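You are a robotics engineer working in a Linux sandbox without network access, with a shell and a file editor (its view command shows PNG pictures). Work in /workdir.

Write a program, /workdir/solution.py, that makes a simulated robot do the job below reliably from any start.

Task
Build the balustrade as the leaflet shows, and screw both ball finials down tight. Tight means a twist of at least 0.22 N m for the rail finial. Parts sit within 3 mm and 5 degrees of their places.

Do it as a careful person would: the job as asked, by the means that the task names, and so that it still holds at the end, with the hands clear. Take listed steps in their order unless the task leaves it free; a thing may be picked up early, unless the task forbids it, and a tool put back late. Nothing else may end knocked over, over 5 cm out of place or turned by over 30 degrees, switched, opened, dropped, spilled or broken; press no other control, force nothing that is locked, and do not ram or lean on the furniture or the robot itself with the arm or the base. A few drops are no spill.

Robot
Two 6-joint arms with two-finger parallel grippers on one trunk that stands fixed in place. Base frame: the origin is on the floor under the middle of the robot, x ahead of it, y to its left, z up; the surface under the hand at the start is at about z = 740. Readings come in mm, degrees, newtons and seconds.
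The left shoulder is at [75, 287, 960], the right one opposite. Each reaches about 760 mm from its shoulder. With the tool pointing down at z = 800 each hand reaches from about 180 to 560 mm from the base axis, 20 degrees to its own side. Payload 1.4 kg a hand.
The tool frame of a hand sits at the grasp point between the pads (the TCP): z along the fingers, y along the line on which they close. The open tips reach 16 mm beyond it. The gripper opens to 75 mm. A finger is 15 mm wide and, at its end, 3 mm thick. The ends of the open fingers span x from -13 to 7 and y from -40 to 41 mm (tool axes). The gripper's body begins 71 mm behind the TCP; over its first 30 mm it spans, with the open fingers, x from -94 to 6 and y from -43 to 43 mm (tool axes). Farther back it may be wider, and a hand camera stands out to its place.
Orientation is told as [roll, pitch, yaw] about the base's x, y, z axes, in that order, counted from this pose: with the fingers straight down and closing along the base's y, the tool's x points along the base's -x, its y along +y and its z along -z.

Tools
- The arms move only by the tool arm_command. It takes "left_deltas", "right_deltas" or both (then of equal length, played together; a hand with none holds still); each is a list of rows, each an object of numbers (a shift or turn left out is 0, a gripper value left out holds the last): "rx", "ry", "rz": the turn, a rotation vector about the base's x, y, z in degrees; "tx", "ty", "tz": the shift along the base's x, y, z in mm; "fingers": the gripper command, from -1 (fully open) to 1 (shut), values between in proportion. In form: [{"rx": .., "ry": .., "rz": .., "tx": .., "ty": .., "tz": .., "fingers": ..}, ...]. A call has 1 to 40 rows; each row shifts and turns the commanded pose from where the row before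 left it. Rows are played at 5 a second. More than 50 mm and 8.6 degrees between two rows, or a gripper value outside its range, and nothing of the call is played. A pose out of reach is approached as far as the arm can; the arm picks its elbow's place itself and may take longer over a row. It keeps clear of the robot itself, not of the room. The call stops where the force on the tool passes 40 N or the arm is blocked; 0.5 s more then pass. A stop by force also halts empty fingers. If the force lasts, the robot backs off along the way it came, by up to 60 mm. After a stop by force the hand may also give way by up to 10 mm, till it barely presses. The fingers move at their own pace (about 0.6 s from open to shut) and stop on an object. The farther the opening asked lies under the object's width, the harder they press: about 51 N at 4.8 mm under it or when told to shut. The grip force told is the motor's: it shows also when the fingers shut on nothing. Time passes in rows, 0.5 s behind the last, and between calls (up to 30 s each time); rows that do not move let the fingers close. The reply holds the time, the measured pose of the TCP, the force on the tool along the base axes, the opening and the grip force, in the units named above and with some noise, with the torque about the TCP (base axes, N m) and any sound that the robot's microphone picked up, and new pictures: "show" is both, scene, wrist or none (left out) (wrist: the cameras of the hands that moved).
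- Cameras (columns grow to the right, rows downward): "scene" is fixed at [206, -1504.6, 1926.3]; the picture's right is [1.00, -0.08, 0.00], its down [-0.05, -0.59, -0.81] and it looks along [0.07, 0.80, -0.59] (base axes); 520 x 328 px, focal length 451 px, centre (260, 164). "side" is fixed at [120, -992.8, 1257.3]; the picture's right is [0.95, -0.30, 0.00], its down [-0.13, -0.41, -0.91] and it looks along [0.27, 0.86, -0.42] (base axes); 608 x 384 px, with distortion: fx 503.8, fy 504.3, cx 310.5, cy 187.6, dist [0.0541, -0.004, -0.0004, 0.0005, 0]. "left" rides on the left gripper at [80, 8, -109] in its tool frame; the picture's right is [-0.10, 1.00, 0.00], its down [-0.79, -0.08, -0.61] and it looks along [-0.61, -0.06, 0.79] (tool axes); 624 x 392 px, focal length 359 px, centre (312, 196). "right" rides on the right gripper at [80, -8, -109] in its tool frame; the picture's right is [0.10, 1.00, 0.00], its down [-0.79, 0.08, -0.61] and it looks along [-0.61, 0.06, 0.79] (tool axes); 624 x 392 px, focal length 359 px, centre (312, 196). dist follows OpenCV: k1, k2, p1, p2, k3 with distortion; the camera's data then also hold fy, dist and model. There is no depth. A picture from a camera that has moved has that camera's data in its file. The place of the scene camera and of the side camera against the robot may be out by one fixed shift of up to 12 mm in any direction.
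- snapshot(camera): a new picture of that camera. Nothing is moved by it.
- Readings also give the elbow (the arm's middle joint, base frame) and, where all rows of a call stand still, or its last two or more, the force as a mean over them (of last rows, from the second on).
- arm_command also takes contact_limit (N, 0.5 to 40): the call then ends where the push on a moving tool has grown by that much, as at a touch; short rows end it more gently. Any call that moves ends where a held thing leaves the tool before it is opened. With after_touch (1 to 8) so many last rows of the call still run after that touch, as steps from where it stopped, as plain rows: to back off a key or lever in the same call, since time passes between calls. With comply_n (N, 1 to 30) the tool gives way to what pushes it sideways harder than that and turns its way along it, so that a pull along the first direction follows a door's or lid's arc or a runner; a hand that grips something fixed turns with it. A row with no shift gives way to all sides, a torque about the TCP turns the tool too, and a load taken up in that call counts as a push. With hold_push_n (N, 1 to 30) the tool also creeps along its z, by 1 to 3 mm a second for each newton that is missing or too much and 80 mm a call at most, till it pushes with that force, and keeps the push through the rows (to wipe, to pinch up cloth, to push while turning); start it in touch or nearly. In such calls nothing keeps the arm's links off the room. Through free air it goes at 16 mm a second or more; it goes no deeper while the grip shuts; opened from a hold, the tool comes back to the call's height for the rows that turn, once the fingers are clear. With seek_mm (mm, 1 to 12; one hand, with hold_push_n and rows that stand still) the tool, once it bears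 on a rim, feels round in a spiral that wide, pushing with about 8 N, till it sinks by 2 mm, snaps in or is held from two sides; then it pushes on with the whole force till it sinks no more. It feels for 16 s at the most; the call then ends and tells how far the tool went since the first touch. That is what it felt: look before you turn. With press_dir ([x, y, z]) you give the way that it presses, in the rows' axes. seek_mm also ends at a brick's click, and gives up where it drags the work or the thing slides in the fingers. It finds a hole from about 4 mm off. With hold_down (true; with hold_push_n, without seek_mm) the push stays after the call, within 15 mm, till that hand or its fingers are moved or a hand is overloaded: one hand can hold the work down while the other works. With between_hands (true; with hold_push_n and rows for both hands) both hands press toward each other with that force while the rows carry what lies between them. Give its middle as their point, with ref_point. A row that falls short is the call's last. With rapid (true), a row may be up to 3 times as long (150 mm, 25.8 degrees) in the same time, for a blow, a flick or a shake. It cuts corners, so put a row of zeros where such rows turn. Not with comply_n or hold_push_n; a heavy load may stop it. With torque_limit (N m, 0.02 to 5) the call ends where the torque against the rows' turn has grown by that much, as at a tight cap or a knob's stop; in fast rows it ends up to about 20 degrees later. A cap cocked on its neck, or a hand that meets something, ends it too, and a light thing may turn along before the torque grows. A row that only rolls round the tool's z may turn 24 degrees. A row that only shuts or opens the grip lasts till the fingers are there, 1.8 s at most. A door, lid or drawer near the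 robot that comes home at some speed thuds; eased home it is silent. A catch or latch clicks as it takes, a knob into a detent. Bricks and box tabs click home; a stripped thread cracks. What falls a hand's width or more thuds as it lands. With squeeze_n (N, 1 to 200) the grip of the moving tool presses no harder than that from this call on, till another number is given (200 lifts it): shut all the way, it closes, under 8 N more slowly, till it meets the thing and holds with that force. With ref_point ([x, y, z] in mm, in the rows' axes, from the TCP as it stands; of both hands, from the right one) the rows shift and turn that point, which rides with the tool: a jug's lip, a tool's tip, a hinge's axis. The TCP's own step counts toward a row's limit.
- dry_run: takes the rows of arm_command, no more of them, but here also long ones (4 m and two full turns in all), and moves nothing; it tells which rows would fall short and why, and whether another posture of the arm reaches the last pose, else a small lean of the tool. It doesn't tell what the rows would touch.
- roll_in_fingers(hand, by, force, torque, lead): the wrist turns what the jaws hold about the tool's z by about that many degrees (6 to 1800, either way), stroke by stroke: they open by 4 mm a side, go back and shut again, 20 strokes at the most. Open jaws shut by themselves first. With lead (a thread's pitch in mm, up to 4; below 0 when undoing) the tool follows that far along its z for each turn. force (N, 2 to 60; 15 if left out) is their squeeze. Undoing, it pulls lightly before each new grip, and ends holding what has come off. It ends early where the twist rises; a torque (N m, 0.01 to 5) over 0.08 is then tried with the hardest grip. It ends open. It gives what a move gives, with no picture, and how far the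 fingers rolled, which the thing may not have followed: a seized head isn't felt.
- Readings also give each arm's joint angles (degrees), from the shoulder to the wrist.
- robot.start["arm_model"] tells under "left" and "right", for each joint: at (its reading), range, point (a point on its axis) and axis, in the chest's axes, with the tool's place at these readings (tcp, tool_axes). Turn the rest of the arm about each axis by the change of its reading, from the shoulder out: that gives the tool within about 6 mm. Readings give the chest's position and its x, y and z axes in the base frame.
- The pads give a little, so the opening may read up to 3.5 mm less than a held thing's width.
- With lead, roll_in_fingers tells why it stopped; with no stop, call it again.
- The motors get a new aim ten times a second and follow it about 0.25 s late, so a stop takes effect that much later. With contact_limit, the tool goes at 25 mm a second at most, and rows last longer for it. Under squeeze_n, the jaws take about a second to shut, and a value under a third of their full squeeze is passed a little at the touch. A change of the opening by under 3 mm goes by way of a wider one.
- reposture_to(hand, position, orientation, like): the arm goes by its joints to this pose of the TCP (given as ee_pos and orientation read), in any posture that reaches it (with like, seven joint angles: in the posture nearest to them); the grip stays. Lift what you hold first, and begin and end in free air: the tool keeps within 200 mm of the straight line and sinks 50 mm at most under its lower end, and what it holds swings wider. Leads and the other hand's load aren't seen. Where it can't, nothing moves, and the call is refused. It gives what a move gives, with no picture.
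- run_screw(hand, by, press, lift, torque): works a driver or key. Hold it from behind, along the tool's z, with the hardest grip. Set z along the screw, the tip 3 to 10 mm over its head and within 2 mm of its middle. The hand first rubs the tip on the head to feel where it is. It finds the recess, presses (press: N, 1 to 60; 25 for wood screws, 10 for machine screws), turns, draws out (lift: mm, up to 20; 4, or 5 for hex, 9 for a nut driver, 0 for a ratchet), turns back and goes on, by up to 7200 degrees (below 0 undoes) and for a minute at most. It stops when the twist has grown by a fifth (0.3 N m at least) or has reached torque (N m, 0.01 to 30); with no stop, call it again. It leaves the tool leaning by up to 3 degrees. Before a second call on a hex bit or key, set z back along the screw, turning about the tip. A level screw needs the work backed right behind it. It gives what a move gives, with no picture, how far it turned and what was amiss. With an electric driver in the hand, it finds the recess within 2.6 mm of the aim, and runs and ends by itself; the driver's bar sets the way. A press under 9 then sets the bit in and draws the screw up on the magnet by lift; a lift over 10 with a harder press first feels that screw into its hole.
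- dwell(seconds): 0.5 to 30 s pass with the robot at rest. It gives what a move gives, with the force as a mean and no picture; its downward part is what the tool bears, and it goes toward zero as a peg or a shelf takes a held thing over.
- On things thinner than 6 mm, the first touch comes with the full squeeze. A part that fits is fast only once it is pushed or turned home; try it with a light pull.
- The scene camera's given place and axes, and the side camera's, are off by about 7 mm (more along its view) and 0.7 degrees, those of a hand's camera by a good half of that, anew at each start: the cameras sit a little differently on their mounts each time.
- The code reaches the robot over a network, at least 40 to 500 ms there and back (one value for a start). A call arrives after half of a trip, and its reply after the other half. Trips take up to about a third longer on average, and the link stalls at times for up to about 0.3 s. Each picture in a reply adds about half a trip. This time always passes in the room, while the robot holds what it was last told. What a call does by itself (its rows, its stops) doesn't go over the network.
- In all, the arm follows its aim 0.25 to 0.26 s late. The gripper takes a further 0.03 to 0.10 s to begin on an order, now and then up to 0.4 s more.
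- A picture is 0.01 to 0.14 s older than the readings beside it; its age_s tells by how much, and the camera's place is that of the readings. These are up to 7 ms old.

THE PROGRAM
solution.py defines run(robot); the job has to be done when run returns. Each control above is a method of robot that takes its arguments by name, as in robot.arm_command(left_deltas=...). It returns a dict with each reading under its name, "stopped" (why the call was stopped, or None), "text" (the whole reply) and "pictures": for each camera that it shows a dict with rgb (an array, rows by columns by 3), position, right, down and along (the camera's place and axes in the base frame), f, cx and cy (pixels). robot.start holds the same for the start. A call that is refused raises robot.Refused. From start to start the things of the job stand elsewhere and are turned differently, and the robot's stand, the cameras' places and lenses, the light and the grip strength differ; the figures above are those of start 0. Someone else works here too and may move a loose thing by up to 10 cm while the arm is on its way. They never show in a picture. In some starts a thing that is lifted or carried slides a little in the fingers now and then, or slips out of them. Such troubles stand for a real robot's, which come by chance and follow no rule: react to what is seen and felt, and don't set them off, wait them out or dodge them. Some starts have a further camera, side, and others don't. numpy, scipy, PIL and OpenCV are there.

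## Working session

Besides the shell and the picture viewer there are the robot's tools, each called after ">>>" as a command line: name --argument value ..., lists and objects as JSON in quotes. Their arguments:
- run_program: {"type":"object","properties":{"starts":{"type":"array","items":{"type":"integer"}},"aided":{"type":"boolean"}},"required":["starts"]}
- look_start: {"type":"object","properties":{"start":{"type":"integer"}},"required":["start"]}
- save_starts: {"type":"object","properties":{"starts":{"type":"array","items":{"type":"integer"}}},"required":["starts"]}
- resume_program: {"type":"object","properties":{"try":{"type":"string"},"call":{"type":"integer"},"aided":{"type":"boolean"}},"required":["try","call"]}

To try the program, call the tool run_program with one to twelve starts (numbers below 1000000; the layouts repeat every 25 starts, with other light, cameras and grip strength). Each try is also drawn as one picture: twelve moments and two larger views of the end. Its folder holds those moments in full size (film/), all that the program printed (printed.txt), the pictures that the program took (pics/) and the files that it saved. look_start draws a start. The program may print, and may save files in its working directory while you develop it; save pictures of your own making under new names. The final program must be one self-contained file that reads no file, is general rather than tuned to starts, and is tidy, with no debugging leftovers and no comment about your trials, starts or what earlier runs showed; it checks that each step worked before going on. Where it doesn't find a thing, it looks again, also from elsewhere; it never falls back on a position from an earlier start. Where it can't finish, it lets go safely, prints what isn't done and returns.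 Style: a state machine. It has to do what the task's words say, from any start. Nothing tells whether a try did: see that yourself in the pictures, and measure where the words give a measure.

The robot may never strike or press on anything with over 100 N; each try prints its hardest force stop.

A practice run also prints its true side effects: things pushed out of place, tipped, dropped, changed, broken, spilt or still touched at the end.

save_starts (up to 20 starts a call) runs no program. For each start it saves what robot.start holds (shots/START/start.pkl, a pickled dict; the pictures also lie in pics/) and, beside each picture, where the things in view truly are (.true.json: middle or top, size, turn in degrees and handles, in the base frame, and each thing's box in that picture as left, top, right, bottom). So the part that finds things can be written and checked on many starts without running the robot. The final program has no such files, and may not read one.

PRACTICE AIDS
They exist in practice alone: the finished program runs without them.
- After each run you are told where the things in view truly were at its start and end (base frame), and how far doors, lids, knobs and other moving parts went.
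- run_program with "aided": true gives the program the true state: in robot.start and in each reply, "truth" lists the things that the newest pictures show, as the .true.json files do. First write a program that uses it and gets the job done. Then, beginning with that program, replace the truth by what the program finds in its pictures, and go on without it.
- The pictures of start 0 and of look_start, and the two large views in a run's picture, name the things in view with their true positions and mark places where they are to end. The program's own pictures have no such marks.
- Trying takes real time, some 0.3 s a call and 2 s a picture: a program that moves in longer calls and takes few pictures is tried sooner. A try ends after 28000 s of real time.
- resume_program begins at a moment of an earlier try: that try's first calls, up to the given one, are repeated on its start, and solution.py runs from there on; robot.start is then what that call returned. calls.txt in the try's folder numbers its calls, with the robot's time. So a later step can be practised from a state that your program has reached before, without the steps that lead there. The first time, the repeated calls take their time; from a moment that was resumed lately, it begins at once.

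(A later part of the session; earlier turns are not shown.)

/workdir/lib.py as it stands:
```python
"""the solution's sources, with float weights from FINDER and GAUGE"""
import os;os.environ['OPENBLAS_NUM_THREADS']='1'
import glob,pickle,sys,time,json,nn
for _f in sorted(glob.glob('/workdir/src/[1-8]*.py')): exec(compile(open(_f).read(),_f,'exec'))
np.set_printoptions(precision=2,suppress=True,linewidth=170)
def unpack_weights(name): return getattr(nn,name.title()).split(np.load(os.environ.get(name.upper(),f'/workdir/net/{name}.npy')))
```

View /workdir/v/t.png

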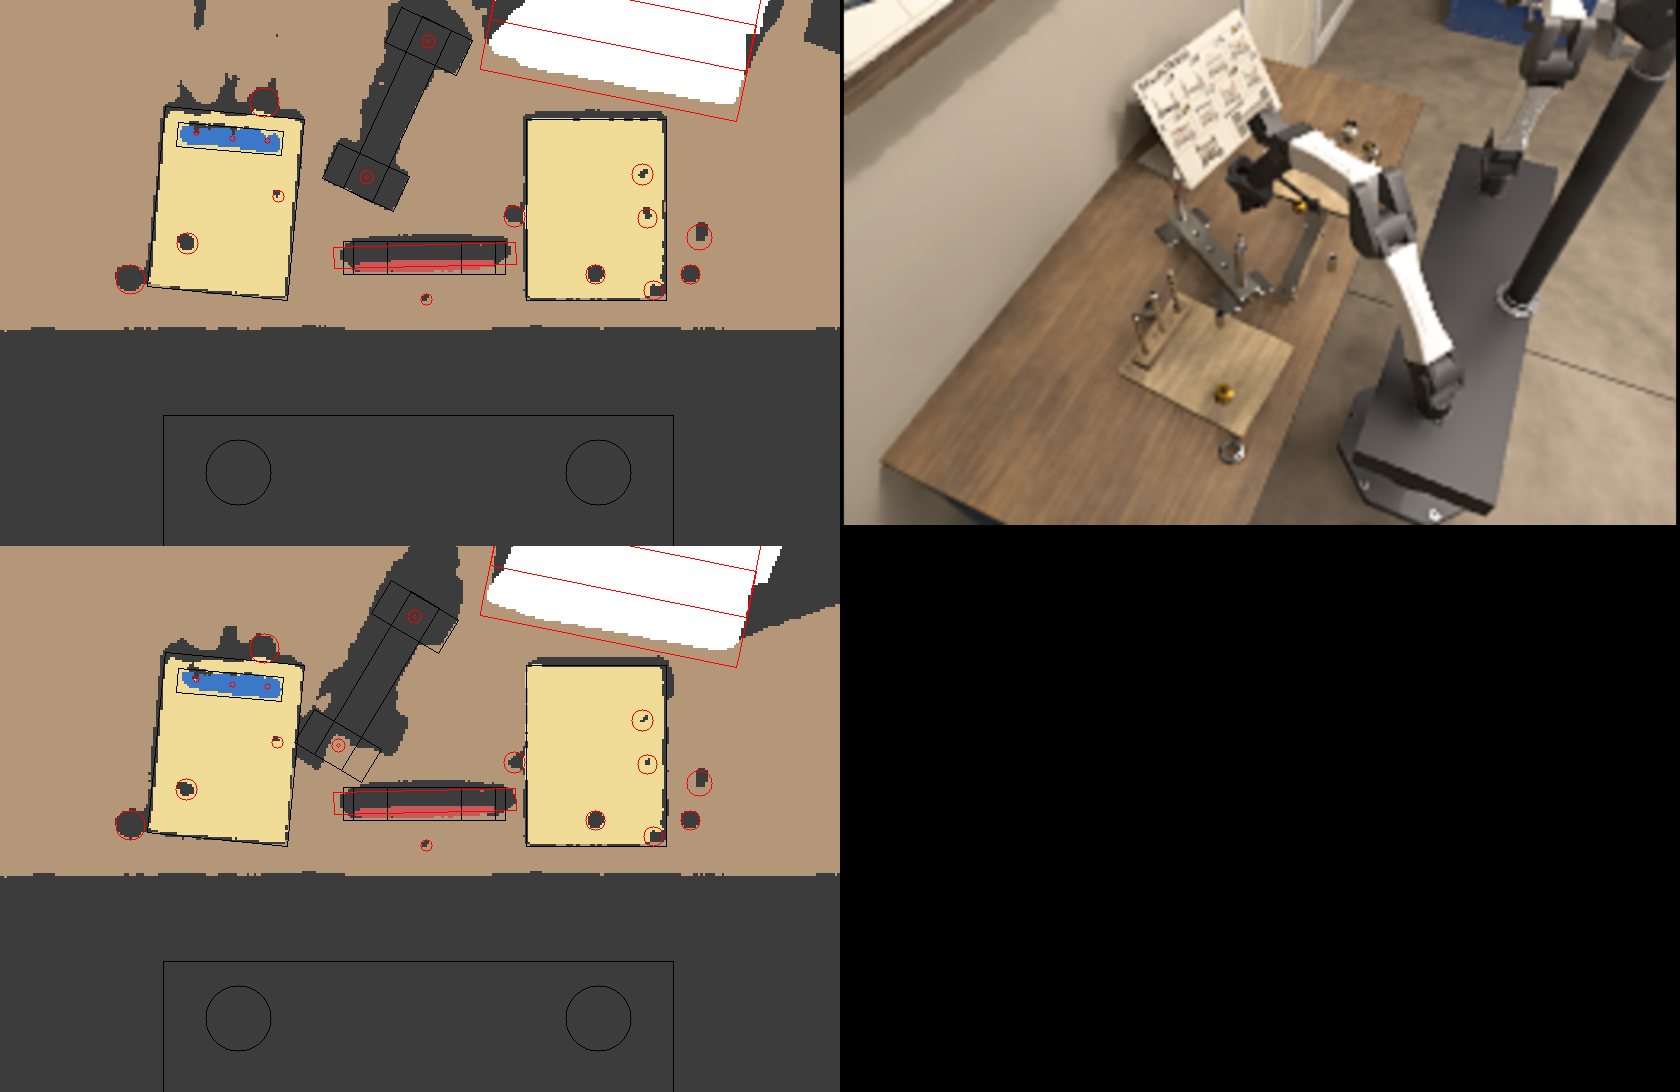

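```bash
cd /workdir; cat label.py; cat /tmp/go.sh; cat pack.py patch.py; ls lab | head -100 | tr '\n' ' '; du -sh lab runs; df -h /workdir | tail -1
```

```text
from scene import *
CL='other table board rest holder leaflet base beam shaft cover sleeve cup bead urn collar finial tip stud shoulder hole eye'.split();CI={k:i for i,k in enumerate(CL)}
ANY=len(CL)   # some background class
yy,xx=np.mgrid[:196,:312];PIX=np.stack([2*xx+.5,2*yy+.5],-1);RAY=unit(np.concatenate([(PIX-C)/F,np.ones((196,312,1))],-1)).astype('f')
def hit_box(o,d,half):
    with np.errstate(all='ignore'):
        a,b=(-np.array(half)-o).astype('f')/d,(np.array(half)-o).astype('f')/d;lo,hi=np.minimum(a,b).max(-1),np.maximum(a,b).min(-1)
    return np.where((lo<hi)&(lo>0),lo,np.inf)
def hit_rev(o,d,prof):
    P=[(0,prof[0][1])]+list(prof)+[(0,prof[-1][1])];best=np.full(d.shape[:-1],np.inf);d=d.astype(float);dd=d[...,0]**2+d[...,1]**2;od=o[0]*d[...,0]+o[1]*d[...,1];oo=o[0]**2+o[1]**2
    with np.errstate(all='ignore'):
      for (r0,z0),(r1,z1) in zip(P,P[1:]):
        if abs(z1-z0)<1e-6:
            t=(z0-o[2])/d[...,2];ok=(oo+2*t*od+t*t*dd<max(r0,r1)**2)&(t>0);best=np.where(ok&(t<best),t,best);continue
        k=(r1-r0)/(z1-z0);e=r0+k*(o[2]-z0);A=dd-(k*d[...,2])**2;B=od-e*k*d[...,2];q=np.sqrt(B*B-A*(oo-e*e))
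        for t in((-B-q)/A,(-B+q)/A):
            z=o[2]+t*d[...,2];best=np.where((z>=z0)&(z<=z1)&(t>0)&(t<best),t,best)
    return best
class Canvas:
    def __init__(s,c,R): s.c,s.R=c,R;s.D=RAY@R.T.astype('f');s.z=np.full((196,312),np.inf);s.id=np.zeros((196,312),'B');s.T=[]
    def window(s,p,A,half):
        q=(p+(np.array([[i,j,k] for i in(-1,1) for j in(-1,1) for k in(-1,1)])*half)@A.T-s.c)@s.R
        if q[:,2].max()<5: return None
        if q[:,2].min()<5: return np.s_[:,:]
        u=(q[:,:2]/q[:,2:]*F+C)/2;lo=np.maximum(np.floor(u.min(0))-1,0).astype(int);hi=np.minimum(u.max(0)+2,[312,196]).astype(int)
        return np.s_[lo[1]:hi[1],lo[0]:hi[0]] if (hi>lo).all() else None
    def put(s,p,A,shape,label):
        rev=isinstance(shape,list);half=[max(r for r,z in shape)]*2+[max(abs(z) for r,z in shape)] if rev else shape;w=s.window(p,A,half)
        if w is None: return
        o=(s.c-p)@A;d=s.D[w]@A.astype('f');t=hit_rev(o,d,shape) if rev else hit_box(o,d,shape);m=t<s.z[w]
        s.z[w][m]=t[m];s.id[w][m]=label(o+d[m]*t[m][:,None]) if callable(label) else label
    def mark(s,k,p,axis,w=1.,key=-1):
        s.T.append([CI[k],*((p-s.c)@s.R),*(axis@s.R),w,key,*p]);return 31+len(s.T)
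def rim(k,half,b): return lambda q:np.where((abs(q[:,:2])>np.array(half[:2])-b).any(1),ANY,CI[k])
def fat(prof,g): return [(r+g,z) for r,z in prof]
def render(v,c,R,E,Fu,things):
    """things: dicts with kind, centre, axes (base, rail) or axis, weight, key"""
    cv=Canvas(c,R);b=Fu['bench'];B=about(2,b[2]);o=np.r_[b[:2],740.]
    with np.errstate(all='ignore'):
        t=(740-c[2])/cv.D[...,2];q=(c+cv.D*t[...,None]-o)@B
    cv.id[:]=np.where((t>0)&(q[...,0]>-215)&(q[...,0]<520)&(abs(q[...,1])<1100),ANY,0);cv.id[(t>0)&(q[...,0]>-150)&(q[...,0]<430)&(abs(q[...,1])<620)]=1
    for k,half,z,g in(('left',(149,114,7.5),747.5,1.5),('right',(149,114,7.5),747.5,1.5),('rest',(25,120,7.5),747.5,3),('holder',(18,85,12),767,1)):
        x=Fu[k];A=about(2,x[2]);p=np.r_[x[:2],z];cv.put(p-.1*UP,A,np.add(half,[g,g,0]),ANY);cv.put(p,A,np.add(half,[-g,-g,0]),CI.get(k,2));
        if k=='rest':
            for y in(-90,90): cv.put(p+A@[0,y,11],A,(24,8,3.5),CI[k])
    x=Fu['leaflet'];A=about(2,x[2]);L=A@about(1,-61.5);p=np.r_[x[:2],740]+A@[-24,0,0]
    cv.put(p+L@[150,0,0],L,(168,228,1),lambda q:np.where((abs(q[:,0])>138)|(abs(q[:,1])>196),ANY,CI['leaflet']))
    if (c-p-L@[150,0,0])@L[:,2]<25 or abs((c-p)@A[:,1])>200: cv.put(p+A@[190,0,60],A,(90,228,60),ANY)
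    by=lambda k:[t for t in things if t['kind']==k]
    ends=lambda t:[(t['centre']+82*s*t['axis'],s*t['axis']) for s in(-1,1)]
    for t in things:
        k,p,w,key=t['kind'],t['centre'],t.get('weight',1.),t['key']*10
        if k=='base':
            A=t['axes'];o=p-104.5*A[:,2];H=[]
            for n,x in enumerate((-60,0,60)):
                h=o+A@[x,0,40];H.append(CI['base'] if any(norm((e-h)[:2])<7 and e[2]<h[2]-1 for r in by('rod') for e,_ in ends(r)) else cv.mark('hole',h,A[:,0],w,key+n))
            cv.put(o+24*A[:,2],A,(158,27,16),lambda q:np.where((q[:,2]>15.9)&(abs(q[:,0])<80)&(np.hypot((q[:,0]+90)%60-30,q[:,1])<14),np.array(H)[np.clip(np.round(q[:,0]/60).astype(int)+1,0,2)],CI['base']))
            for n,x in enumerate((-125,125)):
                cv.put(o+A@[x,0,4],A,(32,65,4),CI['base']);s=o+A@[x,0,209];h=o+A@[x,0,167]
                a=CI['shaft'] if any(norm(f['centre']-23*f['axis']-s+8*UP)<10 for f in by('finial')) else cv.mark('stud',s,A[:,2],w,key+3+n)
                e=CI['shaft'] if any(abs(r['centre'][2]-h[2]-9)<8 and norm(r['centre']-p)<90 for r in by('rail')) else cv.mark('shoulder',h,A[:,2],w,key+5+n)
                cv.put(o+A@[x,0,0],A,[(12,40),(12,165),(10,167),(4.8,167),(4.8,209)],lambda q:np.where(q[:,2]>180,a,np.where(q[:,2]>143,e,CI['shaft'])))
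        elif k=='rail':
            A=t['axes'];H=[CI['beam'] if any(norm(f['centre']-p-A@[x,0,15])<8 for f in by('collar')) else cv.mark('eye',p+A@[x,0,9],-np.sign(x)*A[:,0],w,key+n) for n,x in enumerate((-125,125))]
            cv.put(p,A,(152,18,9),lambda q:np.where(abs(q[:,0])>102,np.where(q[:,0]<0,*H),CI['beam']))
        elif k=='rod':
            H=[]
            for n,(e,a) in enumerate(ends(t)):
                buried=(a[2]<-.9 and e[2]<779) or any(norm((e-r['centre'])@r['axes']*[0,1,1])<10 and norm(e-r['centre'])<80 for r in by('rail')) or any(norm(f['centre']-e)<PROF[f['kind']][-1][1]+1 for f in things if f['kind'] in('sleeve','cup','bead','urn'))
                H.append(CI['shaft'] if buried else cv.mark('tip',e,a,w,key+n))
            cv.put(p,upright_on(t['axis']),fat(PROF[k],.4),lambda q:np.where(q[:,2]>56,H[1],np.where(q[:,2]<-56,H[0],CI['shaft'])))
        else: cv.put(p,upright_on(t['axis']),PROF[k],cv.mark(k,p,t['axis'],w,key))
    # things that may hide the scene: the robot's body, the other arm, the own hand
    maybe=np.zeros((196,312),'B');sure=maybe.copy();zz=np.minimum(cv.z,np.where(cv.D[...,2]<0,(740-c[2])/np.minimum(cv.D[...,2],-1e-4),1e4))
    maybe[hit_box(c-[-20,0,855],cv.D,(178,430,52))<zz]=1;sure[hit_box(c-[-20,0,862],cv.D,(155,400,15))<zz]=1;maybe[hit_box(c-[-40,0,400],cv.D,(150,150,430))<zz]=1
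    a=v['h']=='left';O=Build(-SIDES[v['h']],E[int(a)]);ob=O.balls(v['oj'][None],v['ogap'])[0];pl=O.chain(v['oj'])[0];ob=np.vstack([ob]+[np.r_[pl[1]+s*(pl[2]-pl[1]),45] for s in np.linspace(-.3,1,8)])
    def hull(P,grow,out,depth):
        q=(P[:,:3]-c)@R;ok=q[:,2]>P[:,3]+5
        if not ok.any(): return
        q,r=q[ok],np.maximum(P[ok,3]+grow,.3);an=np.linspace(0,6.28,11)[:,None,None];u=(q[:,:2]/q[:,2:]*F+C+(r*norm(q)/q[:,2]**2*F)[:,None]*np.concatenate([np.cos(an),np.sin(an)],2)).reshape(-1,2)/2
        m=np.zeros((196,312),'B');cv2.fillConvexPoly(m,cv2.convexHull(np.clip(u,-3000,3000).astype('i')),1);out[(m>0)&(zz>(norm(q)-r).min()+depth)]=1
    nf=len(FINGER_BALLS)
    for P in[ob[:nf],ob[nf:2*nf],ob[2*nf:2*nf+20]]+[x[None] for x in ob[2*nf+20:]]: hull(P,7 if len(P)==1 else 3,maybe,0)
    for x in ob: hull(x[None],-.35*x[3]-1,sure,2*x[3])
    Bd=Build(SIDES[v['h']],E[1-int(a)]);f=FINGER_BALLS+[0,v['gap']/2,0,0];T=lambda P:np.c_[(P[:,:3]-Bd.camera_place)@Bd.camera_axes@R.T+c,P[:,3]]
    for P in(f,f*[1,-1,1,1],PALM_BALLS[:20]): hull(T(P),3.5,maybe,0)
    for P in(f[5:],f[5:]*[1,-1,1,1],PALM_BALLS[:20]): hull(T(P),-4,sure,75)
    maybe|=sure;cv.id[sure>0]=0;cv.id[maybe>0]|=128
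    return cv.id,np.array(cv.T,'f').reshape(-1,12)
def thing(t,key,axes):
    k=KIND[t['name']];p=np.array(t['centre'],float);o=dict(kind=k,centre=p,key=key)
    if k=='base': o['axes']=about(2,t['yaw']);p[2]=844.5
    elif k=='rail':
        A=about(2,t['yaw']);o['axes']=A@about(1,t['tilt']*axes.get('rail',1)) if t['tilt']>1 else A
    elif t['tilt']<3 or t['tilt']>177:
        o['axis']=UP*(1 if t['tilt']<3 else -1);h=PROF[k][-1][1]
        for z in(740,755):
            if abs(p[2]-h-z)<.7: p[2]=z+h
    else:
        a=axes.get(tuple(t['centre']),0)
        if abs(t['tilt']-90)<2: a=t['yaw']-90
        o['axis']=about(2,a)@about(1,t['tilt'])@UP;o['weight']=.3
    return o
def static_world(d,n):
    Fu,ax=pickle.load(open(f'lab/furn{n%25}.pkl','rb'));x=Fu['right'];bj=45 if x[2]>25 else 0;Fu['bench']=np.r_[(Fu['left'][:2]+x[:2])/2,bj];return Fu,ax
def views_things(d,ax):
    """per view, the things with the unlisted ones carried over"""
    cur=world(d['V']);cnt={};state=[]
    for t in cur:
        cnt[t['name']]=cnt.get(t['name'],0)+1
        if cnt[t['name']]<={'plain baluster':3,'baluster cup':1,'slim urn':1}.get(t['name'],2): state.append(t)
    out=[]
    for v in d['V']:
        used=set()
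        for _,i,t in sorted([(norm(np.subtract(s['centre'],t['centre'])),i,n) for i,s in enumerate(state) for n,t in enumerate(v['truth']) if s['name']==t['name']]):
            if i in used or -1-t in used: continue
            used|={i,-1-t};state[i]=v['truth'][t]
        out.append([thing(t,i,ax) for i,t in enumerate(state)])
    return out
def paint(v,ids):
    im=cv2.resize(cv2.imread(v['file']),(312,196),interpolation=cv2.INTER_AREA);col=np.random.default_rng(3).integers(40,255,(128,3));col[0]=0;col[ANY]=128
    o=(.65*255*(im/255)**.7+.35*col[ids&127]).astype('B');o[(ids>127)&((xx+yy)%6==0)]=255;return o
if __name__=='__main__':
  for fn in sys.argv[1:]:
    d=pickle.load(open(fn,'rb'));n=int(fn.split('start')[1][:-3]);Fu,ax=static_world(d,n);c,R=d['o']['pose'];out=[];fix=pickle.load(open(fn[:-2]+'fix','rb')) if os.path.exists(fn[:-2]+'fix') else None
    TH=fix['things'] if fix else views_things(d,ax)
    if fix: c,R=fix['pose'];d['E']=fix['E']
    for i,(v,th) in enumerate(zip(d['V'],TH)):
        ids,T=render(v,c[i],R[i],d['E'],Fu,th);T[:,7]*=1 if d['o']['n'][i]>60 else .4
        if n==0 and 14<=i<46: ids[(ids==ANY)|(ids==2)|(ids==4)|(ids==1)]=ANY;T[:,7]*=.3
        out.append(dict(jpg=cv2.imencode('.jpg',cv2.imread(v['file']),[cv2.IMWRITE_JPEG_QUALITY,96,cv2.IMWRITE_JPEG_SAMPLING_FACTOR,cv2.IMWRITE_JPEG_SAMPLING_FACTOR_444])[1],ids=cv2.imencode('.png',ids)[1],T=T,area=np.bincount(ids.ravel(),minlength=128)[32:32+len(T)],up=R[i][2]))
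    pickle.dump(out,open(fn[:-2]+'lb','wb'))
cd /workdir
half(){ python3 label.py "$@"; for f in "$@"; do python3 pack.py ${f%.an}.lb; HARD=1 python3 patch.py ${f%.an}.ix; done; }
L=($(ls lab/*.an)); half ${L[@]:0:13} & half ${L[@]:13}; wait
PROCS=1 python3 train.py Gauge net/g2.npy 30 0.003 net/g1.npy > net/g2.log 2>&1 &
PROCS=1 python3 train.py Finder net/f2.npy 30 0.003 net/f1.npy > net/f2.log 2>&1; wait
import pickle,sys,os
def pack(name,L):
    with open(name+'.bin.tmp','wb') as f:
        for e in L: e['at']=f.tell();e['n']=len(e['jpg']),len(e['ids']);f.write(e.pop('jpg').tobytes()+e.pop('ids').tobytes())
    os.replace(name+'.bin.tmp',name+'.bin');pickle.dump(L,open(name+'.ix','wb'))
if __name__=='__main__':
  for f in sys.argv[1:]:
    L=pickle.load(open(f,'rb'))
    for e in L: e['loose']=.03
    pack(f[:-3],L);os.remove(f)
"""patch.py files.ix : cuts the gauge's patches; with HARD=1 the finder's false candidates serve as negatives"""
from nn import *
unit=lambda v:v/np.linalg.norm(v)
K=np.array([[F,0,C[0]],[0,F,C[1]],[0,0,1]])
def cut(im,ray,up,ang,n=112,half=25.5,nearest=False):
    z=unit(ray);x=unit(np.cross(-up+[1e-4,0,0],z));A=np.c_[x,np.cross(z,x),z];k=1 if nearest or ang*F<1.3*half else 2;s=ang/half/k;c=(n*k-1)/2;H=K@A@[[s,0,-c*s],[0,s,-c*s],[0,0,1]]
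    if nearest: return cv2.warpPerspective(im,np.array([[.5,0,-.25],[0,.5,-.25],[0,0,1]])@H,(n,n),flags=cv2.WARP_INVERSE_MAP|cv2.INTER_NEAREST),A
    p=cv2.warpPerspective(im,H,(n*k,n*k),flags=cv2.WARP_INVERSE_MAP|cv2.INTER_LINEAR);return cv2.resize(p,(n,n),interpolation=cv2.INTER_AREA),A
FULL=np.array([1]*9+[1.7,1.6,1.8,2.2,1.9,1.7,1.8,.8,.7,1.2,1.6,1.6])
if __name__=='__main__':
  if 'HARD' in os.environ: import lib;eye=lib.Eye()
  for f in sys.argv[1:]:
    D=Data([f]);r=np.random.default_rng(0);P=[];o=open(f[:-2]+'pb.tmp','wb')
    def put(p,kind,axis,weight,often,doubt,size,pic,row):
        b=cv2.imencode('.jpg',p[...,::-1],[cv2.IMWRITE_JPEG_QUALITY,95])[1].tobytes();P.append((kind,axis,weight,often,doubt,size,o.tell(),len(b),pic,row));o.write(b)
    for n,e in enumerate(D.I):
        im,ids=D.read(e);T=e['T'].astype(float);d=np.linalg.norm(T[:,1:4],axis=1);ang=SPAN[T[:,0].astype(int)]/d
        for k,t in enumerate(T):
            if t[3]<20 or (abs(t[1:3]/t[3]*F)>C+.2*ang[k]*F).any() or d[k]>900 or t[7]==0: continue
            m,A=cut(ids,t[1:4],e['up'],ang[k],32,12,True);sure,maybe=[(m==32+k+b).sum()/144/FULL[int(t[0])] for b in(0,128)]
            if t[0]>18: el=abs(t[1:4]@e['up'])/d[k];sure,maybe=np.array([sure,maybe])/max(el,.25)*((m[14:18,14:18]&127)==32+k).any()
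            if sure+.6*maybe<.3: continue
            put(cut(im,t[1:4],e['up'],ang[k])[0],t[0],t[4:7]@A,t[7],min(1,280/d[k])**1.5*(3 if odd(t,e['up']) else 1)*(e['focus'][k] if 'focus' in e else 1),.3*(sure<.2),ang[k]*F,n,k)
        cand=[(unit(np.r_[r.uniform(-1,1,2)*C,F]),np.exp(r.uniform(2.2,4))/F,.3)]
        yy,xx=np.nonzero((ids>=6)&(ids<9))
        if len(yy): i=r.integers(len(yy));cand.append((unit(np.r_[2*xx[i]-C[0],2*yy[i]-C[1],F]),np.exp(r.uniform(2.2,4))/F,.6))
        if 'HARD' in os.environ: cand+=[(ray,a,1.5) for ray,a in eye.candidates(lib.View(None,im,F,None,None))]
        for ray,a,often in cand:
            off=np.linalg.norm(T[:,1:4]/d[:,None]-ray,axis=1)
            if ((off<1.05*np.maximum(ang,a))).any() or any(np.linalg.norm(unit(g[:3])-ray)<g[3]/np.linalg.norm(g[:3]) for g in e.get('vague',[])): continue
            put(cut(im,ray,e['up'],a)[0],0,(0,0,1),0,often,e.get('loose',0),a*F,n,-1)
    o.close();os.replace(f[:-2]+'pb.tmp',f[:-2]+'pb');np.save(f[:-2]+'px.npy',np.array(P,PATCH));os.close(D.I[0]['fd'])
009_start0.an 009_start0.ba 009_start0.bin 009_start0.fix 009_start0.ix 009_start0.pb 009_start0.px.npy 010_start1.an 010_start1.ba 010_start1.bin 010_start1.fix 010_start1.ix 010_start1.pb 010_start1.px.npy 010_start10.an 010_start10.ba 010_start10.bin 010_start10.fix 010_start10.ix 010_start10.pb 010_start10.px.npy 010_start11.an 010_start11.ba 010_start11.bin 010_start11.fix 010_start11.ix 010_start11.pb 010_start11.px.npy 010_start12.an 010_start12.ba 010_start12.bin 010_start12.fix 010_start12.ix 010_start12.pb 010_start12.px.npy 010_start2.an 010_start2.ba 010_start2.bin 010_start2.fix 010_start2.ix 010_start2.pb 010_start2.px.npy 010_start3.an 010_start3.ba 010_start3.bin 010_start3.fix 010_start3.ix 010_start3.pb 010_start3.px.npy 010_start4.an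 010_start4.ba 010_start4.bin 010_start4.fix 010_start4.ix 010_start4.pb 010_start4.px.npy 010_start5.an 010_start5.ba 010_start5.bin 010_start5.fix 010_start5.ix 010_start5.pb 010_start5.px.npy 010_start6.an 010_start6.ba 010_start6.bin 010_start6.fix 010_start6.ix 010_start6.pb 010_start6.px.npy 010_start7.an 010_start7.ba 010_start7.bin 010_start7.fix 010_start7.ix 010_start7.pb 010_start7.px.npy 010_start8.an 010_start8.ba 010_start8.bin 010_start8.fix 010_start8.ix 010_start8.pb 010_start8.px.npy 010_start9.an 010_start9.ba 010_start9.bin 010_start9.fix 010_start9.ix 010_start9.pb 010_start9.px.npy 011_start13.an 011_start13.ba 011_start13.bin 011_start13.fix 011_start13.ix 011_start13.pb 011_start13.px.npy 011_start14.an 011_start14.ba 533M	lab
2.1G	runs
/dev/vda        252G  4.4G   77G   6% /
```

```bash
cd /workdir; cat train.py; cat fix.py; ls *.py; ls -la net | head -40
```

```text
"""train.py Finder|Gauge out minutes lr [from] ; env DATA (globs), BOOST (dict), PROCS, QUANT (step as share of a layer's spread)"""
from nn import *
import multiprocessing as mp,collections
N=globals()[sys.argv[1]];out,mins,lr=sys.argv[2],float(sys.argv[3]),float(sys.argv[4]);Q=float(os.environ.get('QUANT',0));SIZE=N.size();split=N.split
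D=N.data(sorted(f[:-3] for g in os.environ.get('DATA','lab/*.ix').split() for f in glob.glob(g)));print(len(D.I),'items',SIZE,'weights',flush=True)
sh=np.frombuffer(mp.RawArray('f',4*SIZE),f4).reshape(4,SIZE);V,M,S,EMA=sh;steps=mp.RawValue('i',0);lock=mp.Lock()
if len(sys.argv)>5: V[:]=np.load(sys.argv[5])
else: N.init(V)
EMA[:]=V;t0=time.time()
def ortho(A):
    T=A.shape[0]<A.shape[1];A=(A.T if T else A)/(np.linalg.norm(A)+1e-12)
    for _ in range(5): B=A.T@A;A=3.4445*A+A@(-4.775*B+2.0315*B@B)
    return A.T if T else A
def quantised(v):
    v=v.copy()
    for k,(w,b) in split(v).items(): s=w.std()*Q*(.15 if k in('stem','out') else .5 if len(w)==1 else 1);w[:]=np.round(w/s)*s
    return v
def work(n):
    os.nice(10);r=np.random.default_rng([n,int(t0)]);W=V.copy();net=N(W);st=collections.defaultdict(lambda:np.zeros(2));last=time.time();U=np.zeros(SIZE,f4);gn=None
    while (t:=(time.time()-t0)/60/mins)<1:
        W[:]=quantised(V) if Q else V;net.refresh();net.g[:]=0;net.batch(D,r,t,st);g=net.g;a=float(np.linalg.norm(g));gn=gn or a
        if not np.isfinite(a): continue
        g/=max(a/1.5,gn);gn=.98*gn+.02*min(a,3*gn)
        with lock:
            steps.value+=1;k=steps.value;M[:]=.9*M+.1*g;S[:]=.99*S+.01*g*g
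        rate=lr*min(k/100,(1-t)+.005);U[:]=.9*M+.1*g;A=split(U/(np.sqrt(S/(1-.99**k))+1e-9));P=split(V)
        for key,(w,b) in split(U).items():
            b[:]=.5*A[key][1]
            if key=='out': w[:]=.25*A[key][0]
            else: w[:]=ortho(w.reshape(-1,w.shape[2])).reshape(w.shape)*(.2*max(w.shape[0]*w.shape[1],w.shape[2])**.5)+.04*P[key][0]
        with lock: V[:]-=rate*U;EMA[:]+=.01*(V-EMA)
        if n==0 and time.time()-last>max(59,mins*4-2):
            last=time.time();print('%.0f min step %d'%(t*mins,k),*('%s %.4f'%(a,b[0]/b[1]) for a,b in st.items()),flush=True);st.clear();np.save(out,V if Q else EMA)
ps=[mp.get_context('fork').Process(target=work,args=(n,)) for n in range(int(os.environ.get('PROCS',2)))]
[p.start() for p in ps];[p.join() for p in ps];np.save(out,V if Q else EMA);print('done',steps.value)
"""fix.py lab/X.an : refines the things' places from the net's sightings, adds the unlisted finial"""
from label import *
import lib
eye=lib.Eye()
def feats(t,x):
    k=t['kind'];p=t['centre']+x[:3]
    if k=='base': A=about(2,x[3])@t['axes'];return [(n,p+A@(o-104.5*UP)) for n,o in lib.BASE_FEATURES]
    if k=='rail': A=about(2,x[3])@t['axes']@about(1,x[4]);return [('eye',p+A@[s,0,9]) for s in(-125,125)]
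    if k=='rod': return [('tip',p+82*t['axis'])]
    return [(k,p)]
for fn in sys.argv[1:]:
    d=pickle.load(open(fn,'rb'));n=int(fn.split('start')[1][:-3]);Fu,ax=static_world(d,n);c,R=d['o']['pose'];TH=views_things(d,ax);S=[]
    for i,v in enumerate(d['V']):
        if d['o']['n'][i]>60:
            w=lib.View(None,cv2.imread(v['file'])[...,::-1].copy(),359.4,None,None);S+=[(i,s,R[i]@s.ray) for s in eye.read(w,R[i][2]) if s.quality>.6 and s.distance<520]
    if sum(t['kind']=='finial' for t in TH[0])<2:
        f=[t['centre'] for t in TH[0] if t['kind']=='finial'][0];C2=[(i,s,r) for i,s,r in S if s.kind=='finial' and norm(np.cross(f-c[i],r))>20];P=np.array([c[i]+r*s.distance for i,s,r in C2]);p=P[np.argmax((norm(P[:,None]-P)<20).sum(1))]
        for tol in(25,6):
            I=[(i,s,r) for i,s,r in C2 if norm(np.cross(p-c[i],r))<tol];M=[(np.eye(3)-np.outer(r,r))/s.blur**2 for i,s,r in I];p=np.linalg.solve(sum(M),sum(m@c[i] for m,(i,_,_) in zip(M,I)))
        a=unit(sum(R[i]@s.axis*s.sense/s.blur**2 for i,s,r in I));print('  second finial',p,a,len(I),end='')
        if a[2]>.95: a=UP;p[2]=min((763,778),key=lambda z:abs(z-p[2]))
        for th in TH: th.append(dict(kind='finial',centre=p.copy(),axis=a,key=16,weight=1. if a[2]==1 else .5))
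    groups={};rep=[]
    for i,th in enumerate(TH):
        for t in th: groups.setdefault((t['key'],*t['centre'].round()),{})[i]=t
    for g in groups.values():
        t=next(iter(g.values()));F0=feats(t,np.zeros(5));O=[(i,s,r,j) for i,s,r in S if i in g for j,(k,p) in enumerate(F0) if k==s.kind and norm(np.cross(p-c[i],r))<6]
        if len(O)<3: continue
        odd='weight' in t or (t['kind']=='rail' and t['axes'][2,2]<.9999);sg=np.array([.6,.6,.6 if odd else .3 if t['kind']=='rail' else 1e-3,.4,.5 if odd else 1e-3])
        def res(x): Fx=feats(t,x);return np.r_[np.concatenate([np.cross(Fx[j][1]-c[i],r)/np.hypot(.3,s.blur*lib.SPANS[s.kind]) for i,s,r,j in O]),x/sg]
        x=least_squares(res,np.zeros(5),loss='soft_l1').x;rep.append(x)
        if t['kind'] in('base','rail'): print(' ',t['kind'],x,end='')
        if 'weight' in t and t['kind']!='rod':
            a=sum(R[i]@s.axis*np.sign(R[i]@s.axis@t['axis'])/s.blur**2 for i,s,r,j in O);print('  [%s %.0f]'%(t['kind'],angle_between(a,t['axis'])),end='')
        for u in g.values():
            u['centre']=u['centre']+x[:3]
            if 'axes' in u: u['axes']=about(2,x[3])@u['axes']@about(1,x[4])
            if 'weight' in u: u['weight']=.6
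    print('\n',fn,np.mean(rep,0),np.std(rep,0),flush=True);pickle.dump(dict(things=TH,pose=(c,R),E=d['E']),open(fn[:-2]+'fix','wb'))
body.py
body2.py
body3.py
body4.py
body5.py
body6.py
build.py
ck.py
crop.py
dbg.py
dev.py
devrun.py
e4.py
e5.py
e6.py
ed.py
ev.py
fake.py
fix.py
fr.py
furn.py
held.py
kin.py
label.py
lg.py
lib.py
mont.py
nn.py
off.py
oracle.py
pack.py
patch.py
prof.py
refit.py
rp.py
scene.py
solution.py
t.py
train.py
vw.py
x1.py
total 7996
drwxr-xr-x  2 agent agent    4096 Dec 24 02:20 .
drwxr-xr-x 11 agent agent    4096 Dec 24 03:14 ..
-rw-r--r--  1 agent agent  967616 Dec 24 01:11 f1.npy
-rw-r--r--  1 agent agent     960 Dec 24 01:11 f1.txt
-rw-r--r--  1 agent agent     961 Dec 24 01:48 f2.log
-rw-r--r--  1 agent agent  967616 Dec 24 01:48 f2.npy
lrwxrwxrwx  1 agent agent       6 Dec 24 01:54 finder.npy -> f2.npy
-rw-r--r--  1 agent agent       5 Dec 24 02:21 finder.q
-rw-r--r--  1 agent agent  999680 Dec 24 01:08 g1.npy
-rw-r--r--  1 agent agent    1140 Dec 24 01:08 g1.txt
-rw-r--r--  1 agent agent    1149 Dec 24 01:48 g2.log
-rw-r--r--  1 agent agent  999680 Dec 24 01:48 g2.npy
lrwxrwxrwx  1 agent agent       6 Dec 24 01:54 gauge.npy -> g2.npy
-rw-r--r--  1 agent agent       5 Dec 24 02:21 gauge.q
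-rw-r--r--  1 agent agent 1397056 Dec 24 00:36 r1.npy
-rw-r--r--  1 agent agent    1874 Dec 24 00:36 r1.txt
-rw-r--r--  1 agent agent 1397056 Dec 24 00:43 x1.npy
-rw-r--r--  1 agent agent 1397056 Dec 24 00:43 x2.npy
```

```bash
cd /workdir; cat nn.py | sed -n 1,200p | cut -c1-260; cat net/f2.log net/g2.log | tail -30 | cut -c1-150 | sed -n '1p;14,16p;28,30p'
```

```text
"""numpy nets with their gradients, losses and data: a finder on whole pictures, a gauge on crops"""
import os;os.environ['OPENBLAS_NUM_THREADS']='1'
import numpy as np,cv2,pickle,glob,time,sys
from scipy.linalg.blas import sgemm
cv2.setNumThreads(1)
CL='other table board rest holder leaflet base beam shaft cover sleeve cup bead urn collar finial tip stud shoulder hole eye'.split();NC=len(CL);F=359.4;C=np.array([311.5,195.5]);f4=np.float32
SPAN=np.array([0]*9+[26,25,24,21,31,19,24,15,14,20,14,21.])
def s2d(x,n=2): b,h,w,c=x.shape;return x.reshape(b,h//n,n,w//n,n,c).swapaxes(2,3).reshape(b,h//n,w//n,n*n*c)
def d2s(x,n=2): b,h,w,c=x.shape;return x.reshape(b,h,w,n,n,c//n//n).swapaxes(2,3).reshape(b,n*h,n*w,-1)
def pad(x,d,relu=False):
    b,h,w,c=x.shape;X=np.zeros((b*(h+d)+2*d+2,w+d,c),f4);V=X[d+1:-d-1].reshape(b,h+d,w+d,c)[:,:h,:w]
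    if relu: np.maximum(x,0,out=V)
    else: V[:]=x
    return X
def acc(W,X,offs,M,Y):
    ch=max(64,10**6//(W.shape[1]*W.shape[2])//16*16)
    for s in range(0,M,ch):
        e=min(M,s+ch);y=Y[s:e].T
        for k,o in enumerate(offs): sgemm(1,W[k].T,X[o+s:o+e].T,1,y,overwrite_c=1)
class Net:
    @classmethod
    def size(c): return sum(int(np.prod(s))+s[2] for s in c.SH.values())
    @classmethod
    def split(c,v):
        o={};i=0
        for k,s in c.SH.items(): n=int(np.prod(s));o[k]=(v[i:i+n].reshape(s),v[i+n:i+n+s[2]]);i+=n+s[2]
        return o
    @classmethod
    def init(c,v):
        r=np.random.default_rng(0)
        for k,(w,b) in c.split(v).items(): w[:]=r.normal(size=w.shape)*np.sqrt(2/w.shape[0]/w.shape[1])*(.2 if k[1:]=='2' or k=='out' else .6 if k[:2] in('up','sk') else 1);b[:]=0
    def __init__(s,v): s.P=s.split(v);s.S={};s.g=np.zeros(len(v),f4);s.G=s.split(s.g)
    def refresh(s): s.T={k:np.ascontiguousarray(w.transpose(0,2,1)) for k,(w,b) in s.P.items()}
    def conv(s,k,x,d=1,relu=True):
        W,b=s.P[k];n,h,w,c=x.shape
        if len(W)==1: X=np.maximum(x,0) if relu else np.ascontiguousarray(x);offs=[0];d=0
        else: X=pad(x,d,relu);offs=[(d+1+i*d)*(w+d)+j*d for i in(-1,0,1) for j in(-1,0,1)]
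        M=n*(h+d)*(w+d);Y=np.empty((M,len(b)),f4);Y[:]=b;acc(W,X.reshape(-1,c),offs,M,Y);s.S[k]=X,offs,d,relu;return Y.reshape(n,h+d,w+d,-1)[:,:h,:w]
    def back(s,k,g,need=True):
        X,offs,d,relu=s.S[k];GW,Gb=s.G[k];n,h,w,co=g.shape;c=X.shape[-1];M=n*(h+d)*(w+d);Gp=(pad(g,d) if d else np.ascontiguousarray(g)).reshape(-1,co);o0=offs[len(offs)//2];Xf=X.reshape(-1,c)
        Gb+=np.ones(M,f4)@Gp[o0:o0+M];ch=max(64,10**6//(c*co)//16*16)
        for a in range(0,M,ch):
            e=min(M,a+ch);y=Gp[o0+a:o0+e].T
            for i,o in enumerate(offs): sgemm(1,y,Xf[o+a:o+e].T,1,GW[i].T,trans_b=1,overwrite_c=1)
        if not need: return
        D=np.zeros((M,c),f4);acc(s.T[k],Gp,offs[::-1],M,D)
        if relu: D*=Xf[o0:o0+M]>0
        return D.reshape(n,h+d,w+d,c)[:,:h,:w]
    def res(s,k,x,d=1): return x+s.conv(k+'2',s.conv(k+'1',x,d),d)
    def bres(s,k,g): return g+s.back(k+'1',s.back(k+'2',g))
def encode(L,n=4):
    y=cv2.transform(L,np.full((1,3),1/3));c=cv2.transform(cv2.resize(L,None,fx=.5,fy=.5,interpolation=cv2.INTER_AREA),np.array([[2.5,0,-2.5,-.8],[-3,6,-3,0]]))
    y=s2d(y[None,...,None],n);m=y@np.full((n*n,1),1/n/n,f4)
    return np.concatenate([3*y-2.3*m,s2d(c[None],n//2)],3)
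def spoil(im,r):
    if r.random()<.25: im=cv2.GaussianBlur(im,(5,5),r.uniform(.3,.9))
    elif r.random()<.15: im=cv2.addWeighted(im,1.4,cv2.GaussianBlur(im,(5,5),1),-.4,0)
    gain=np.exp(r.normal(0,.15)+r.normal(0,.035,3));lut=np.log(np.minimum(110*(np.arange(256)[:,None]/110)**np.exp(r.normal(0,.06))*gain,255)+12)-4.5
    if r.random()<.2: k=r.integers(10**5);im=cv2.scaleAdd(NOISE[k:k+im.size].reshape(im.shape),r.uniform(1,3.5),im.astype(f4)).clip(0,255).astype('B')
    return cv2.LUT(im,lut.astype(f4)[None])
NOISE=np.random.default_rng(0).standard_normal(4*10**5,f4)
IJ=[0,1,2,0,0,1],[0,1,2,1,2,2]
def boosts(f):
    b=[v for k,v in eval(os.environ.get('BOOST','{}')).items() if k in f];return float(np.prod(b))
def odd(t,up): return t[0]<17 and abs(t[4:7]@up-(1 if t[0]<16 else np.sign(t[4:7]@up)))>.03
class Data:
    def __init__(s,files):
        s.I=[];inst=[];w=[]
        for f in files:
            fd=os.open(f[:-2]+'bin',os.O_RDONLY);bo=boosts(f)
            for e in pickle.load(open(f,'rb')):
                e['fd']=fd;e['boost']=bo;T=e['T'];n=len(s.I);s.I.append(e)
                for k in np.flatnonzero(e['area']>4):
                    inst.append((n,k));w.append(bo*min(e['area'][k],400)**.5*(2.5 if odd(T[k],e['up']) else 1)*(1.5 if T[k,0] in(17,19,20) else 1)*(e['focus'][k] if 'focus' in e else 1))
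        s.inst=np.array(inst);s.cw=np.cumsum(w)/np.sum(w);b=[e['boost'] for e in s.I];s.pw=np.cumsum(b)/np.sum(b)
    def read(s,e):
        b=np.frombuffer(os.pread(e['fd'],e['n'][0]+e['n'][1],e['at']),'B');return cv2.imdecode(b[:e['n'][0]],cv2.IMREAD_COLOR_RGB),cv2.imdecode(b[e['n'][0]:],0)
    def crop(s,r,n):
        if r.random()<.7:
            i,k=s.inst[np.searchsorted(s.cw,r.random())];e=s.I[i];u=np.clip(e['T'][k,1:3]/max(e['T'][k,3],1)*F,-C+30,C-30)
        else: e=s.I[np.searchsorted(s.pw,r.random())];u=r.uniform(-1,1,2)*(C-60)
        im,ids=s.read(e);sc=np.exp(np.clip(r.normal(0,.13),-.3,.3));a=r.uniform(-np.pi,np.pi) if r.random()<.1 else r.normal(0,.25)
        Q=np.array([[np.cos(a),-np.sin(a)],[np.sin(a),np.cos(a)]])*[r.choice([-1,1]),1];s0=2*u/(1+np.sqrt(1+u@u/F**2))+r.uniform(-.3,.3,2)*n/sc;s0=np.clip(s0,-np.array([295,210])+n/2,np.array([295,210])-n/2)
        def src(g):
            A=(Q/sc).astype(f4);x=g[None]*A[0,0]+(g*A[1,0]+f4(s0[0]))[:,None];y=g[None]*A[0,1]+(g*A[1,1]+f4(s0[1]))[:,None];k=1/np.maximum(1-(x*x+y*y)*f4(.25/F**2),f4(.05));return x*k+f4(C[0]),y*k+f4(C[1])
        g=np.arange(n,dtype=f4)-f4((n-1)/2);im=cv2.remap(im,*src(g),cv2.INTER_LINEAR);g=g[::4]+f4(1.5);x,y=src(g);lab=cv2.remap(ids,x/2-f4(.25),y/2-f4(.25),cv2.INTER_NEAREST)
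        T=e['T'].astype(float);D=np.linalg.norm(T[:,1:4],axis=1);d=T[:,1:4]/D[:,None];m=2*F/(1.0001+d[:,2])
        Y=np.c_[T[:,0],(d[:,:2]*m[:,None]-s0)@Q.T*sc,np.log(m*sc/D*SPAN[T[:,0].astype(int)]/24),e['area']*sc*sc/4]
        return encode(spoil(im,r)),lab,Y.astype(f4),g,e.get('loose',0.)
# the finder's classes: other table board rest holder leaflet frame part tip stud shoulder hole eye
MERGE=np.array([0,1,2,3,4,5,6,6,6]+[7]*7+[8,9,10,11,12,13]);NF=13;SET=np.zeros((2,14,NF),f4)
for k in range(NF): SET[:,k,k]=1;SET[1,k,0]=1 if k<6 else .5
SET[:,NF,:6]=1
class Finder(Net):
    SH={'stem':(9,24,32),'a1':(9,32,32),'a2':(9,32,32),'down1':(1,128,48),'b1':(9,48,48),'b2':(9,48,48),'down2':(1,192,48),'c1':(9,48,48),'c2':(9,48,48),'d1':(9,48,48),'d2':(9,48,48),
     'up2':(1,48,192),'e1':(9,48,48),'e2':(9,48,48),'up1':(1,48,128),'f1':(9,32,32),'f2':(9,32,32),'out':(1,32,16)}
    def forward(s,x):
        a=s.res('a',s.conv('stem',x,relu=False));b=s.res('b',s.conv('down1',s2d(a),relu=False));c=s.res('d',s.res('c',s.conv('down2',s2d(b),relu=False)),2)
        e=s.res('e',b+d2s(s.conv('up2',c,relu=False)));return s.conv('out',s.res('f',a+d2s(s.conv('up1',e,relu=False))),relu=False)
    def backward(s,g):
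        f=s.bres('f',s.back('out',g));e=s.bres('e',s.back('up1',s2d(f)));c=s.bres('c',s.bres('d',s.back('up2',s2d(e))))
        b=s.bres('b',e+d2s(s.back('down2',c)));s.back('stem',s.bres('a',f+d2s(s.back('down1',b))),False)
    data=staticmethod(lambda names:Data([n+'.ix' for n in names]))
    def batch(s,D,r,t,st):
        px=0
        while px<(12+12*t)*176**2:
            n=int(r.choice([144,176,256],p=[.55,.33,.12]));px+=n*n;X,lab,Y,g,loose=D.crop(r,n);o=s.forward(X).reshape(-1,16);w=n//4
            lab=lab.ravel();maybe=lab>>7;k=(lab&127).astype(int);I=np.flatnonzero(k>=32);y=Y[k[I]-32];k[I]=y[:,0];k=MERGE[k]
            z=o[:,:NF];p=np.exp(z-z.max(1,keepdims=True));p/=(p@np.ones(NF,f4))[:,None];S=SET[maybe,k]
            if loose: S[(k<6)|(k==NF),7]=loose
            q=(p+1e-9)*S;u=q@np.ones(NF,f4);q/=u[:,None];wc=np.where(k==6,f4(1.5),f4(1));size=np.maximum(np.maximum(y[:,-1],np.bincount(lab[I]&127,minlength=128)[lab[I]&127]),6);wc[I]=np.clip(25/size**.5,1.2,5)
            G=np.zeros_like(o);G[:,:NF]=(p-q)*(wc*f4(.008))[:,None];st['ce']+=-(np.log(u)*wc).sum(),w*w
            if len(I):
                v=o[I,NF:];wr=np.where(maybe[I],q[I,k[I]],1)*.25/size**.8;R=24*np.exp(y[:,3:4]);e=(16*v[:,:2]+np.c_[g[I%w],g[I//w]]-y[:,1:3])/R;m=np.sqrt((e*e).sum(1,keepdims=True)+.01)
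                G[I,NF:]=np.c_[2.5*e/m*np.sqrt(16/R),1.2*np.clip((v[:,2]-y[:,3])/.15,-1,1)]*wr[:,None];wr=wr*(maybe[I]==0);W=wr.sum()
                st['off']+=wr@np.linalg.norm(e,axis=1),W;st['scale']+=wr@abs(v[:,2]-y[:,3]),W;st['hit']+=wr@(p[I].argmax(1)==k[I]),W
            s.backward(G.reshape(1,w,w,16))
# the gauge: patches of 112 px in which the thing's span is 25.5 px; crops of 48 px in which it is 17 px
PATCH=np.dtype([('kind','i1'),('axis','f4',3),('weight','f4'),('often','f4'),('doubt','f4'),('size','f4'),('at','i8'),('n','i4'),('pic','i4'),('row','i2')])
class Patches:
    def __init__(s,names):
        P=[np.load(n+'.px.npy') for n in names];s.fd=np.concatenate([np.full(len(p),os.open(n+'.pb',os.O_RDONLY)) for n,p in zip(names,P)]);w=np.concatenate([p['often']*boosts(n) for n,p in zip(names,P)]).astype(float);s.I=np.concatenate(P)
        k=s.I['kind'];tot=np.bincount(k,w);w/=np.sqrt(tot[k]);w[k==0]*=.2*w[k>0].sum()/w[k==0].sum();s.cw=np.cumsum(w)/w.sum()
    def read(s,i): return cv2.imdecode(np.frombuffer(os.pread(s.fd[i],s.I['n'][i],s.I['at'][i]),'B'),cv2.IMREAD_COLOR_RGB)
    def crops(s,r,n):
        I=np.searchsorted(s.cw,r.random(n));P=s.I[I];far=r.random(n)<.4;off=r.normal(size=(n,2))*np.where(far,.24,.06)[:,None];ls=np.clip(r.normal(size=n)*np.where(far,.2,.05),-.4,.5);X=[]
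        a=np.where(r.random(n)<.3,r.uniform(-np.pi,np.pi,n),r.normal(0,.12,n));Q=np.stack([np.cos(a),-np.sin(a),np.sin(a),np.cos(a)],1).reshape(n,2,2);Q[:,:,0]*=r.choice([-1,1],n)[:,None]
        for i,q,o,l in zip(I,Q,off,ls):
            A=q.T*1.5*np.exp(-l);im=cv2.warpAffine(s.read(i),np.c_[A,55.5-A@(23.5+17*o)],(48,48),flags=cv2.WARP_INVERSE_MAP|cv2.INTER_LINEAR,borderMode=cv2.BORDER_REFLECT)
            if r.random()<.12:
                c=r.normal(size=2);c=23.5+c/np.linalg.norm(c)*r.uniform(8,26);d=c-23.5;d=d/np.linalg.norm(d)*60;t=d[::-1]*[1,-1];cv2.fillConvexPoly(im,(8*np.array([c,c+d*r.uniform(0,1)+t,c+d*2,c+d*r.uniform(0,1)-t])).astype('i'),(r.uniform(15,55)*np.array([1.0
            X.append(spoil(im,r))
        v=P['axis'].copy();v[:,:2]=(Q@v[:,:2,None])[...,0];return encode(np.vstack(X),2).reshape(n,24,24,6),P,off,ls,v
class Gauge(Net):
    SH={'stem':(9,6,32),'a':(9,32,32),'down1':(1,128,48),'b1':(9,48,48),'b2':(9,48,48),'down2':(1,192,64),'c1':(9,64,64),'c2':(9,64,64),'down3':(1,256,48),'gather':(1,432,128),'d1':(1,128,128),'d2':(1,128,128),'out':(1,128,32)}
    def forward(s,x):
        b=s.res('b',s.conv('down1',s2d(s.conv('a',s.conv('stem',x,relu=False)))));c=s.res('c',s.conv('down2',s2d(b),relu=False))
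        return s.conv('out',s.res('d',s.conv('gather',s2d(s.conv('down3',s2d(c)),3),relu=False)),relu=False)[:,0,0]
    def backward(s,g):
        c=s.bres('c',d2s(s.back('down3',d2s(s.back('gather',s.bres('d',s.back('out',g[:,None,None]))),3))));b=s.bres('b',d2s(s.back('down2',c)));s.back('stem',s.back('a',d2s(s.back('down1',b))),False)
    data=Patches
    def batch(s,D,r,t,st):
        for _ in range(4+int(6*t)):
            X,P,off,ls,v=D.crops(r,16);o=s.forward(X);n=np.arange(16);k=np.maximum(P['kind']-8,0);z=o[:,:13];p=np.exp(z-z.max(1,keepdims=True));p/=p.sum(1,keepdims=True)
            S=np.zeros_like(p);S[:,0]=P['doubt'];S[n,k]=1;S[k==0,7]=P['doubt'][k==0];q=(p+1e-9)*S;u=q.sum(1);q/=u[:,None];G=np.zeros_like(o);G[:,:13]=.8*(p-.998*q-.002/13);w=(k>0)*q[n,k]*P['weight']
            e=o[:,13:15]*.2-off;m=np.sqrt((e*e).sum(1)+.012**2);sg=.05*np.exp(np.clip(o[:,15],-2,3));G[:,13:15]=e/m[:,None]*.8*np.clip(.04/sg,.1,1.5)[:,None]**.5;G[:,15]=.12*np.clip(2-m/sg*1.5,-6,2)
            G[:,16]=.35*np.clip((o[:,16]*.2-ls)/.02,-1,1);G[:,13:17]*=w[:,None];w=(k>0)*q[n,k]
            a=o[:,17:23]*.5-v[:,IJ[0]]*v[:,IJ[1]];an=np.linalg.norm(a,axis=1);G[:,17:23]=.9*a/np.hypot(an,.04)[:,None]*w[:,None]
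            a=o[:,23:26]*.5-v;G[:,23:26]=.5*a/np.sqrt((a*a).sum(1,keepdims=True)+.2)*(w*np.isin(P['kind'],(10,12,14,19),invert=True))[:,None]
            s.backward(G);w=w*(P['doubt']==0);W=w.sum();st['ce']+=-np.log(u).sum(),16;st['hit']+=w@(p.argmax(1)==k),W;st['off']+=w@np.linalg.norm(e,axis=1),W;st['scale']+=w@abs(o[:,16]*.2-ls),W;st['axis']+=w@an,W
8 min step 2390 ce 0.2092 off 0.2549 scale 0.1679 hit 0.8570
31712 items 249888 weights
2 min step 1187 ce 0.2282 hit 0.9422 off 0.0776 scale 0.0619 axis 0.2178
4 min step 2419 ce 0.2263 hit 0.9427 off 0.0767 scale 0.0618 axis 0.2210
28 min step 12351 ce 0.1064 hit 0.9802 off 0.0525 scale 0.0432 axis 0.1351
30 min step 13004 ce 0.1008 hit 0.9823 off 0.0521 scale 0.0422 axis 0.1328
done 13158
```

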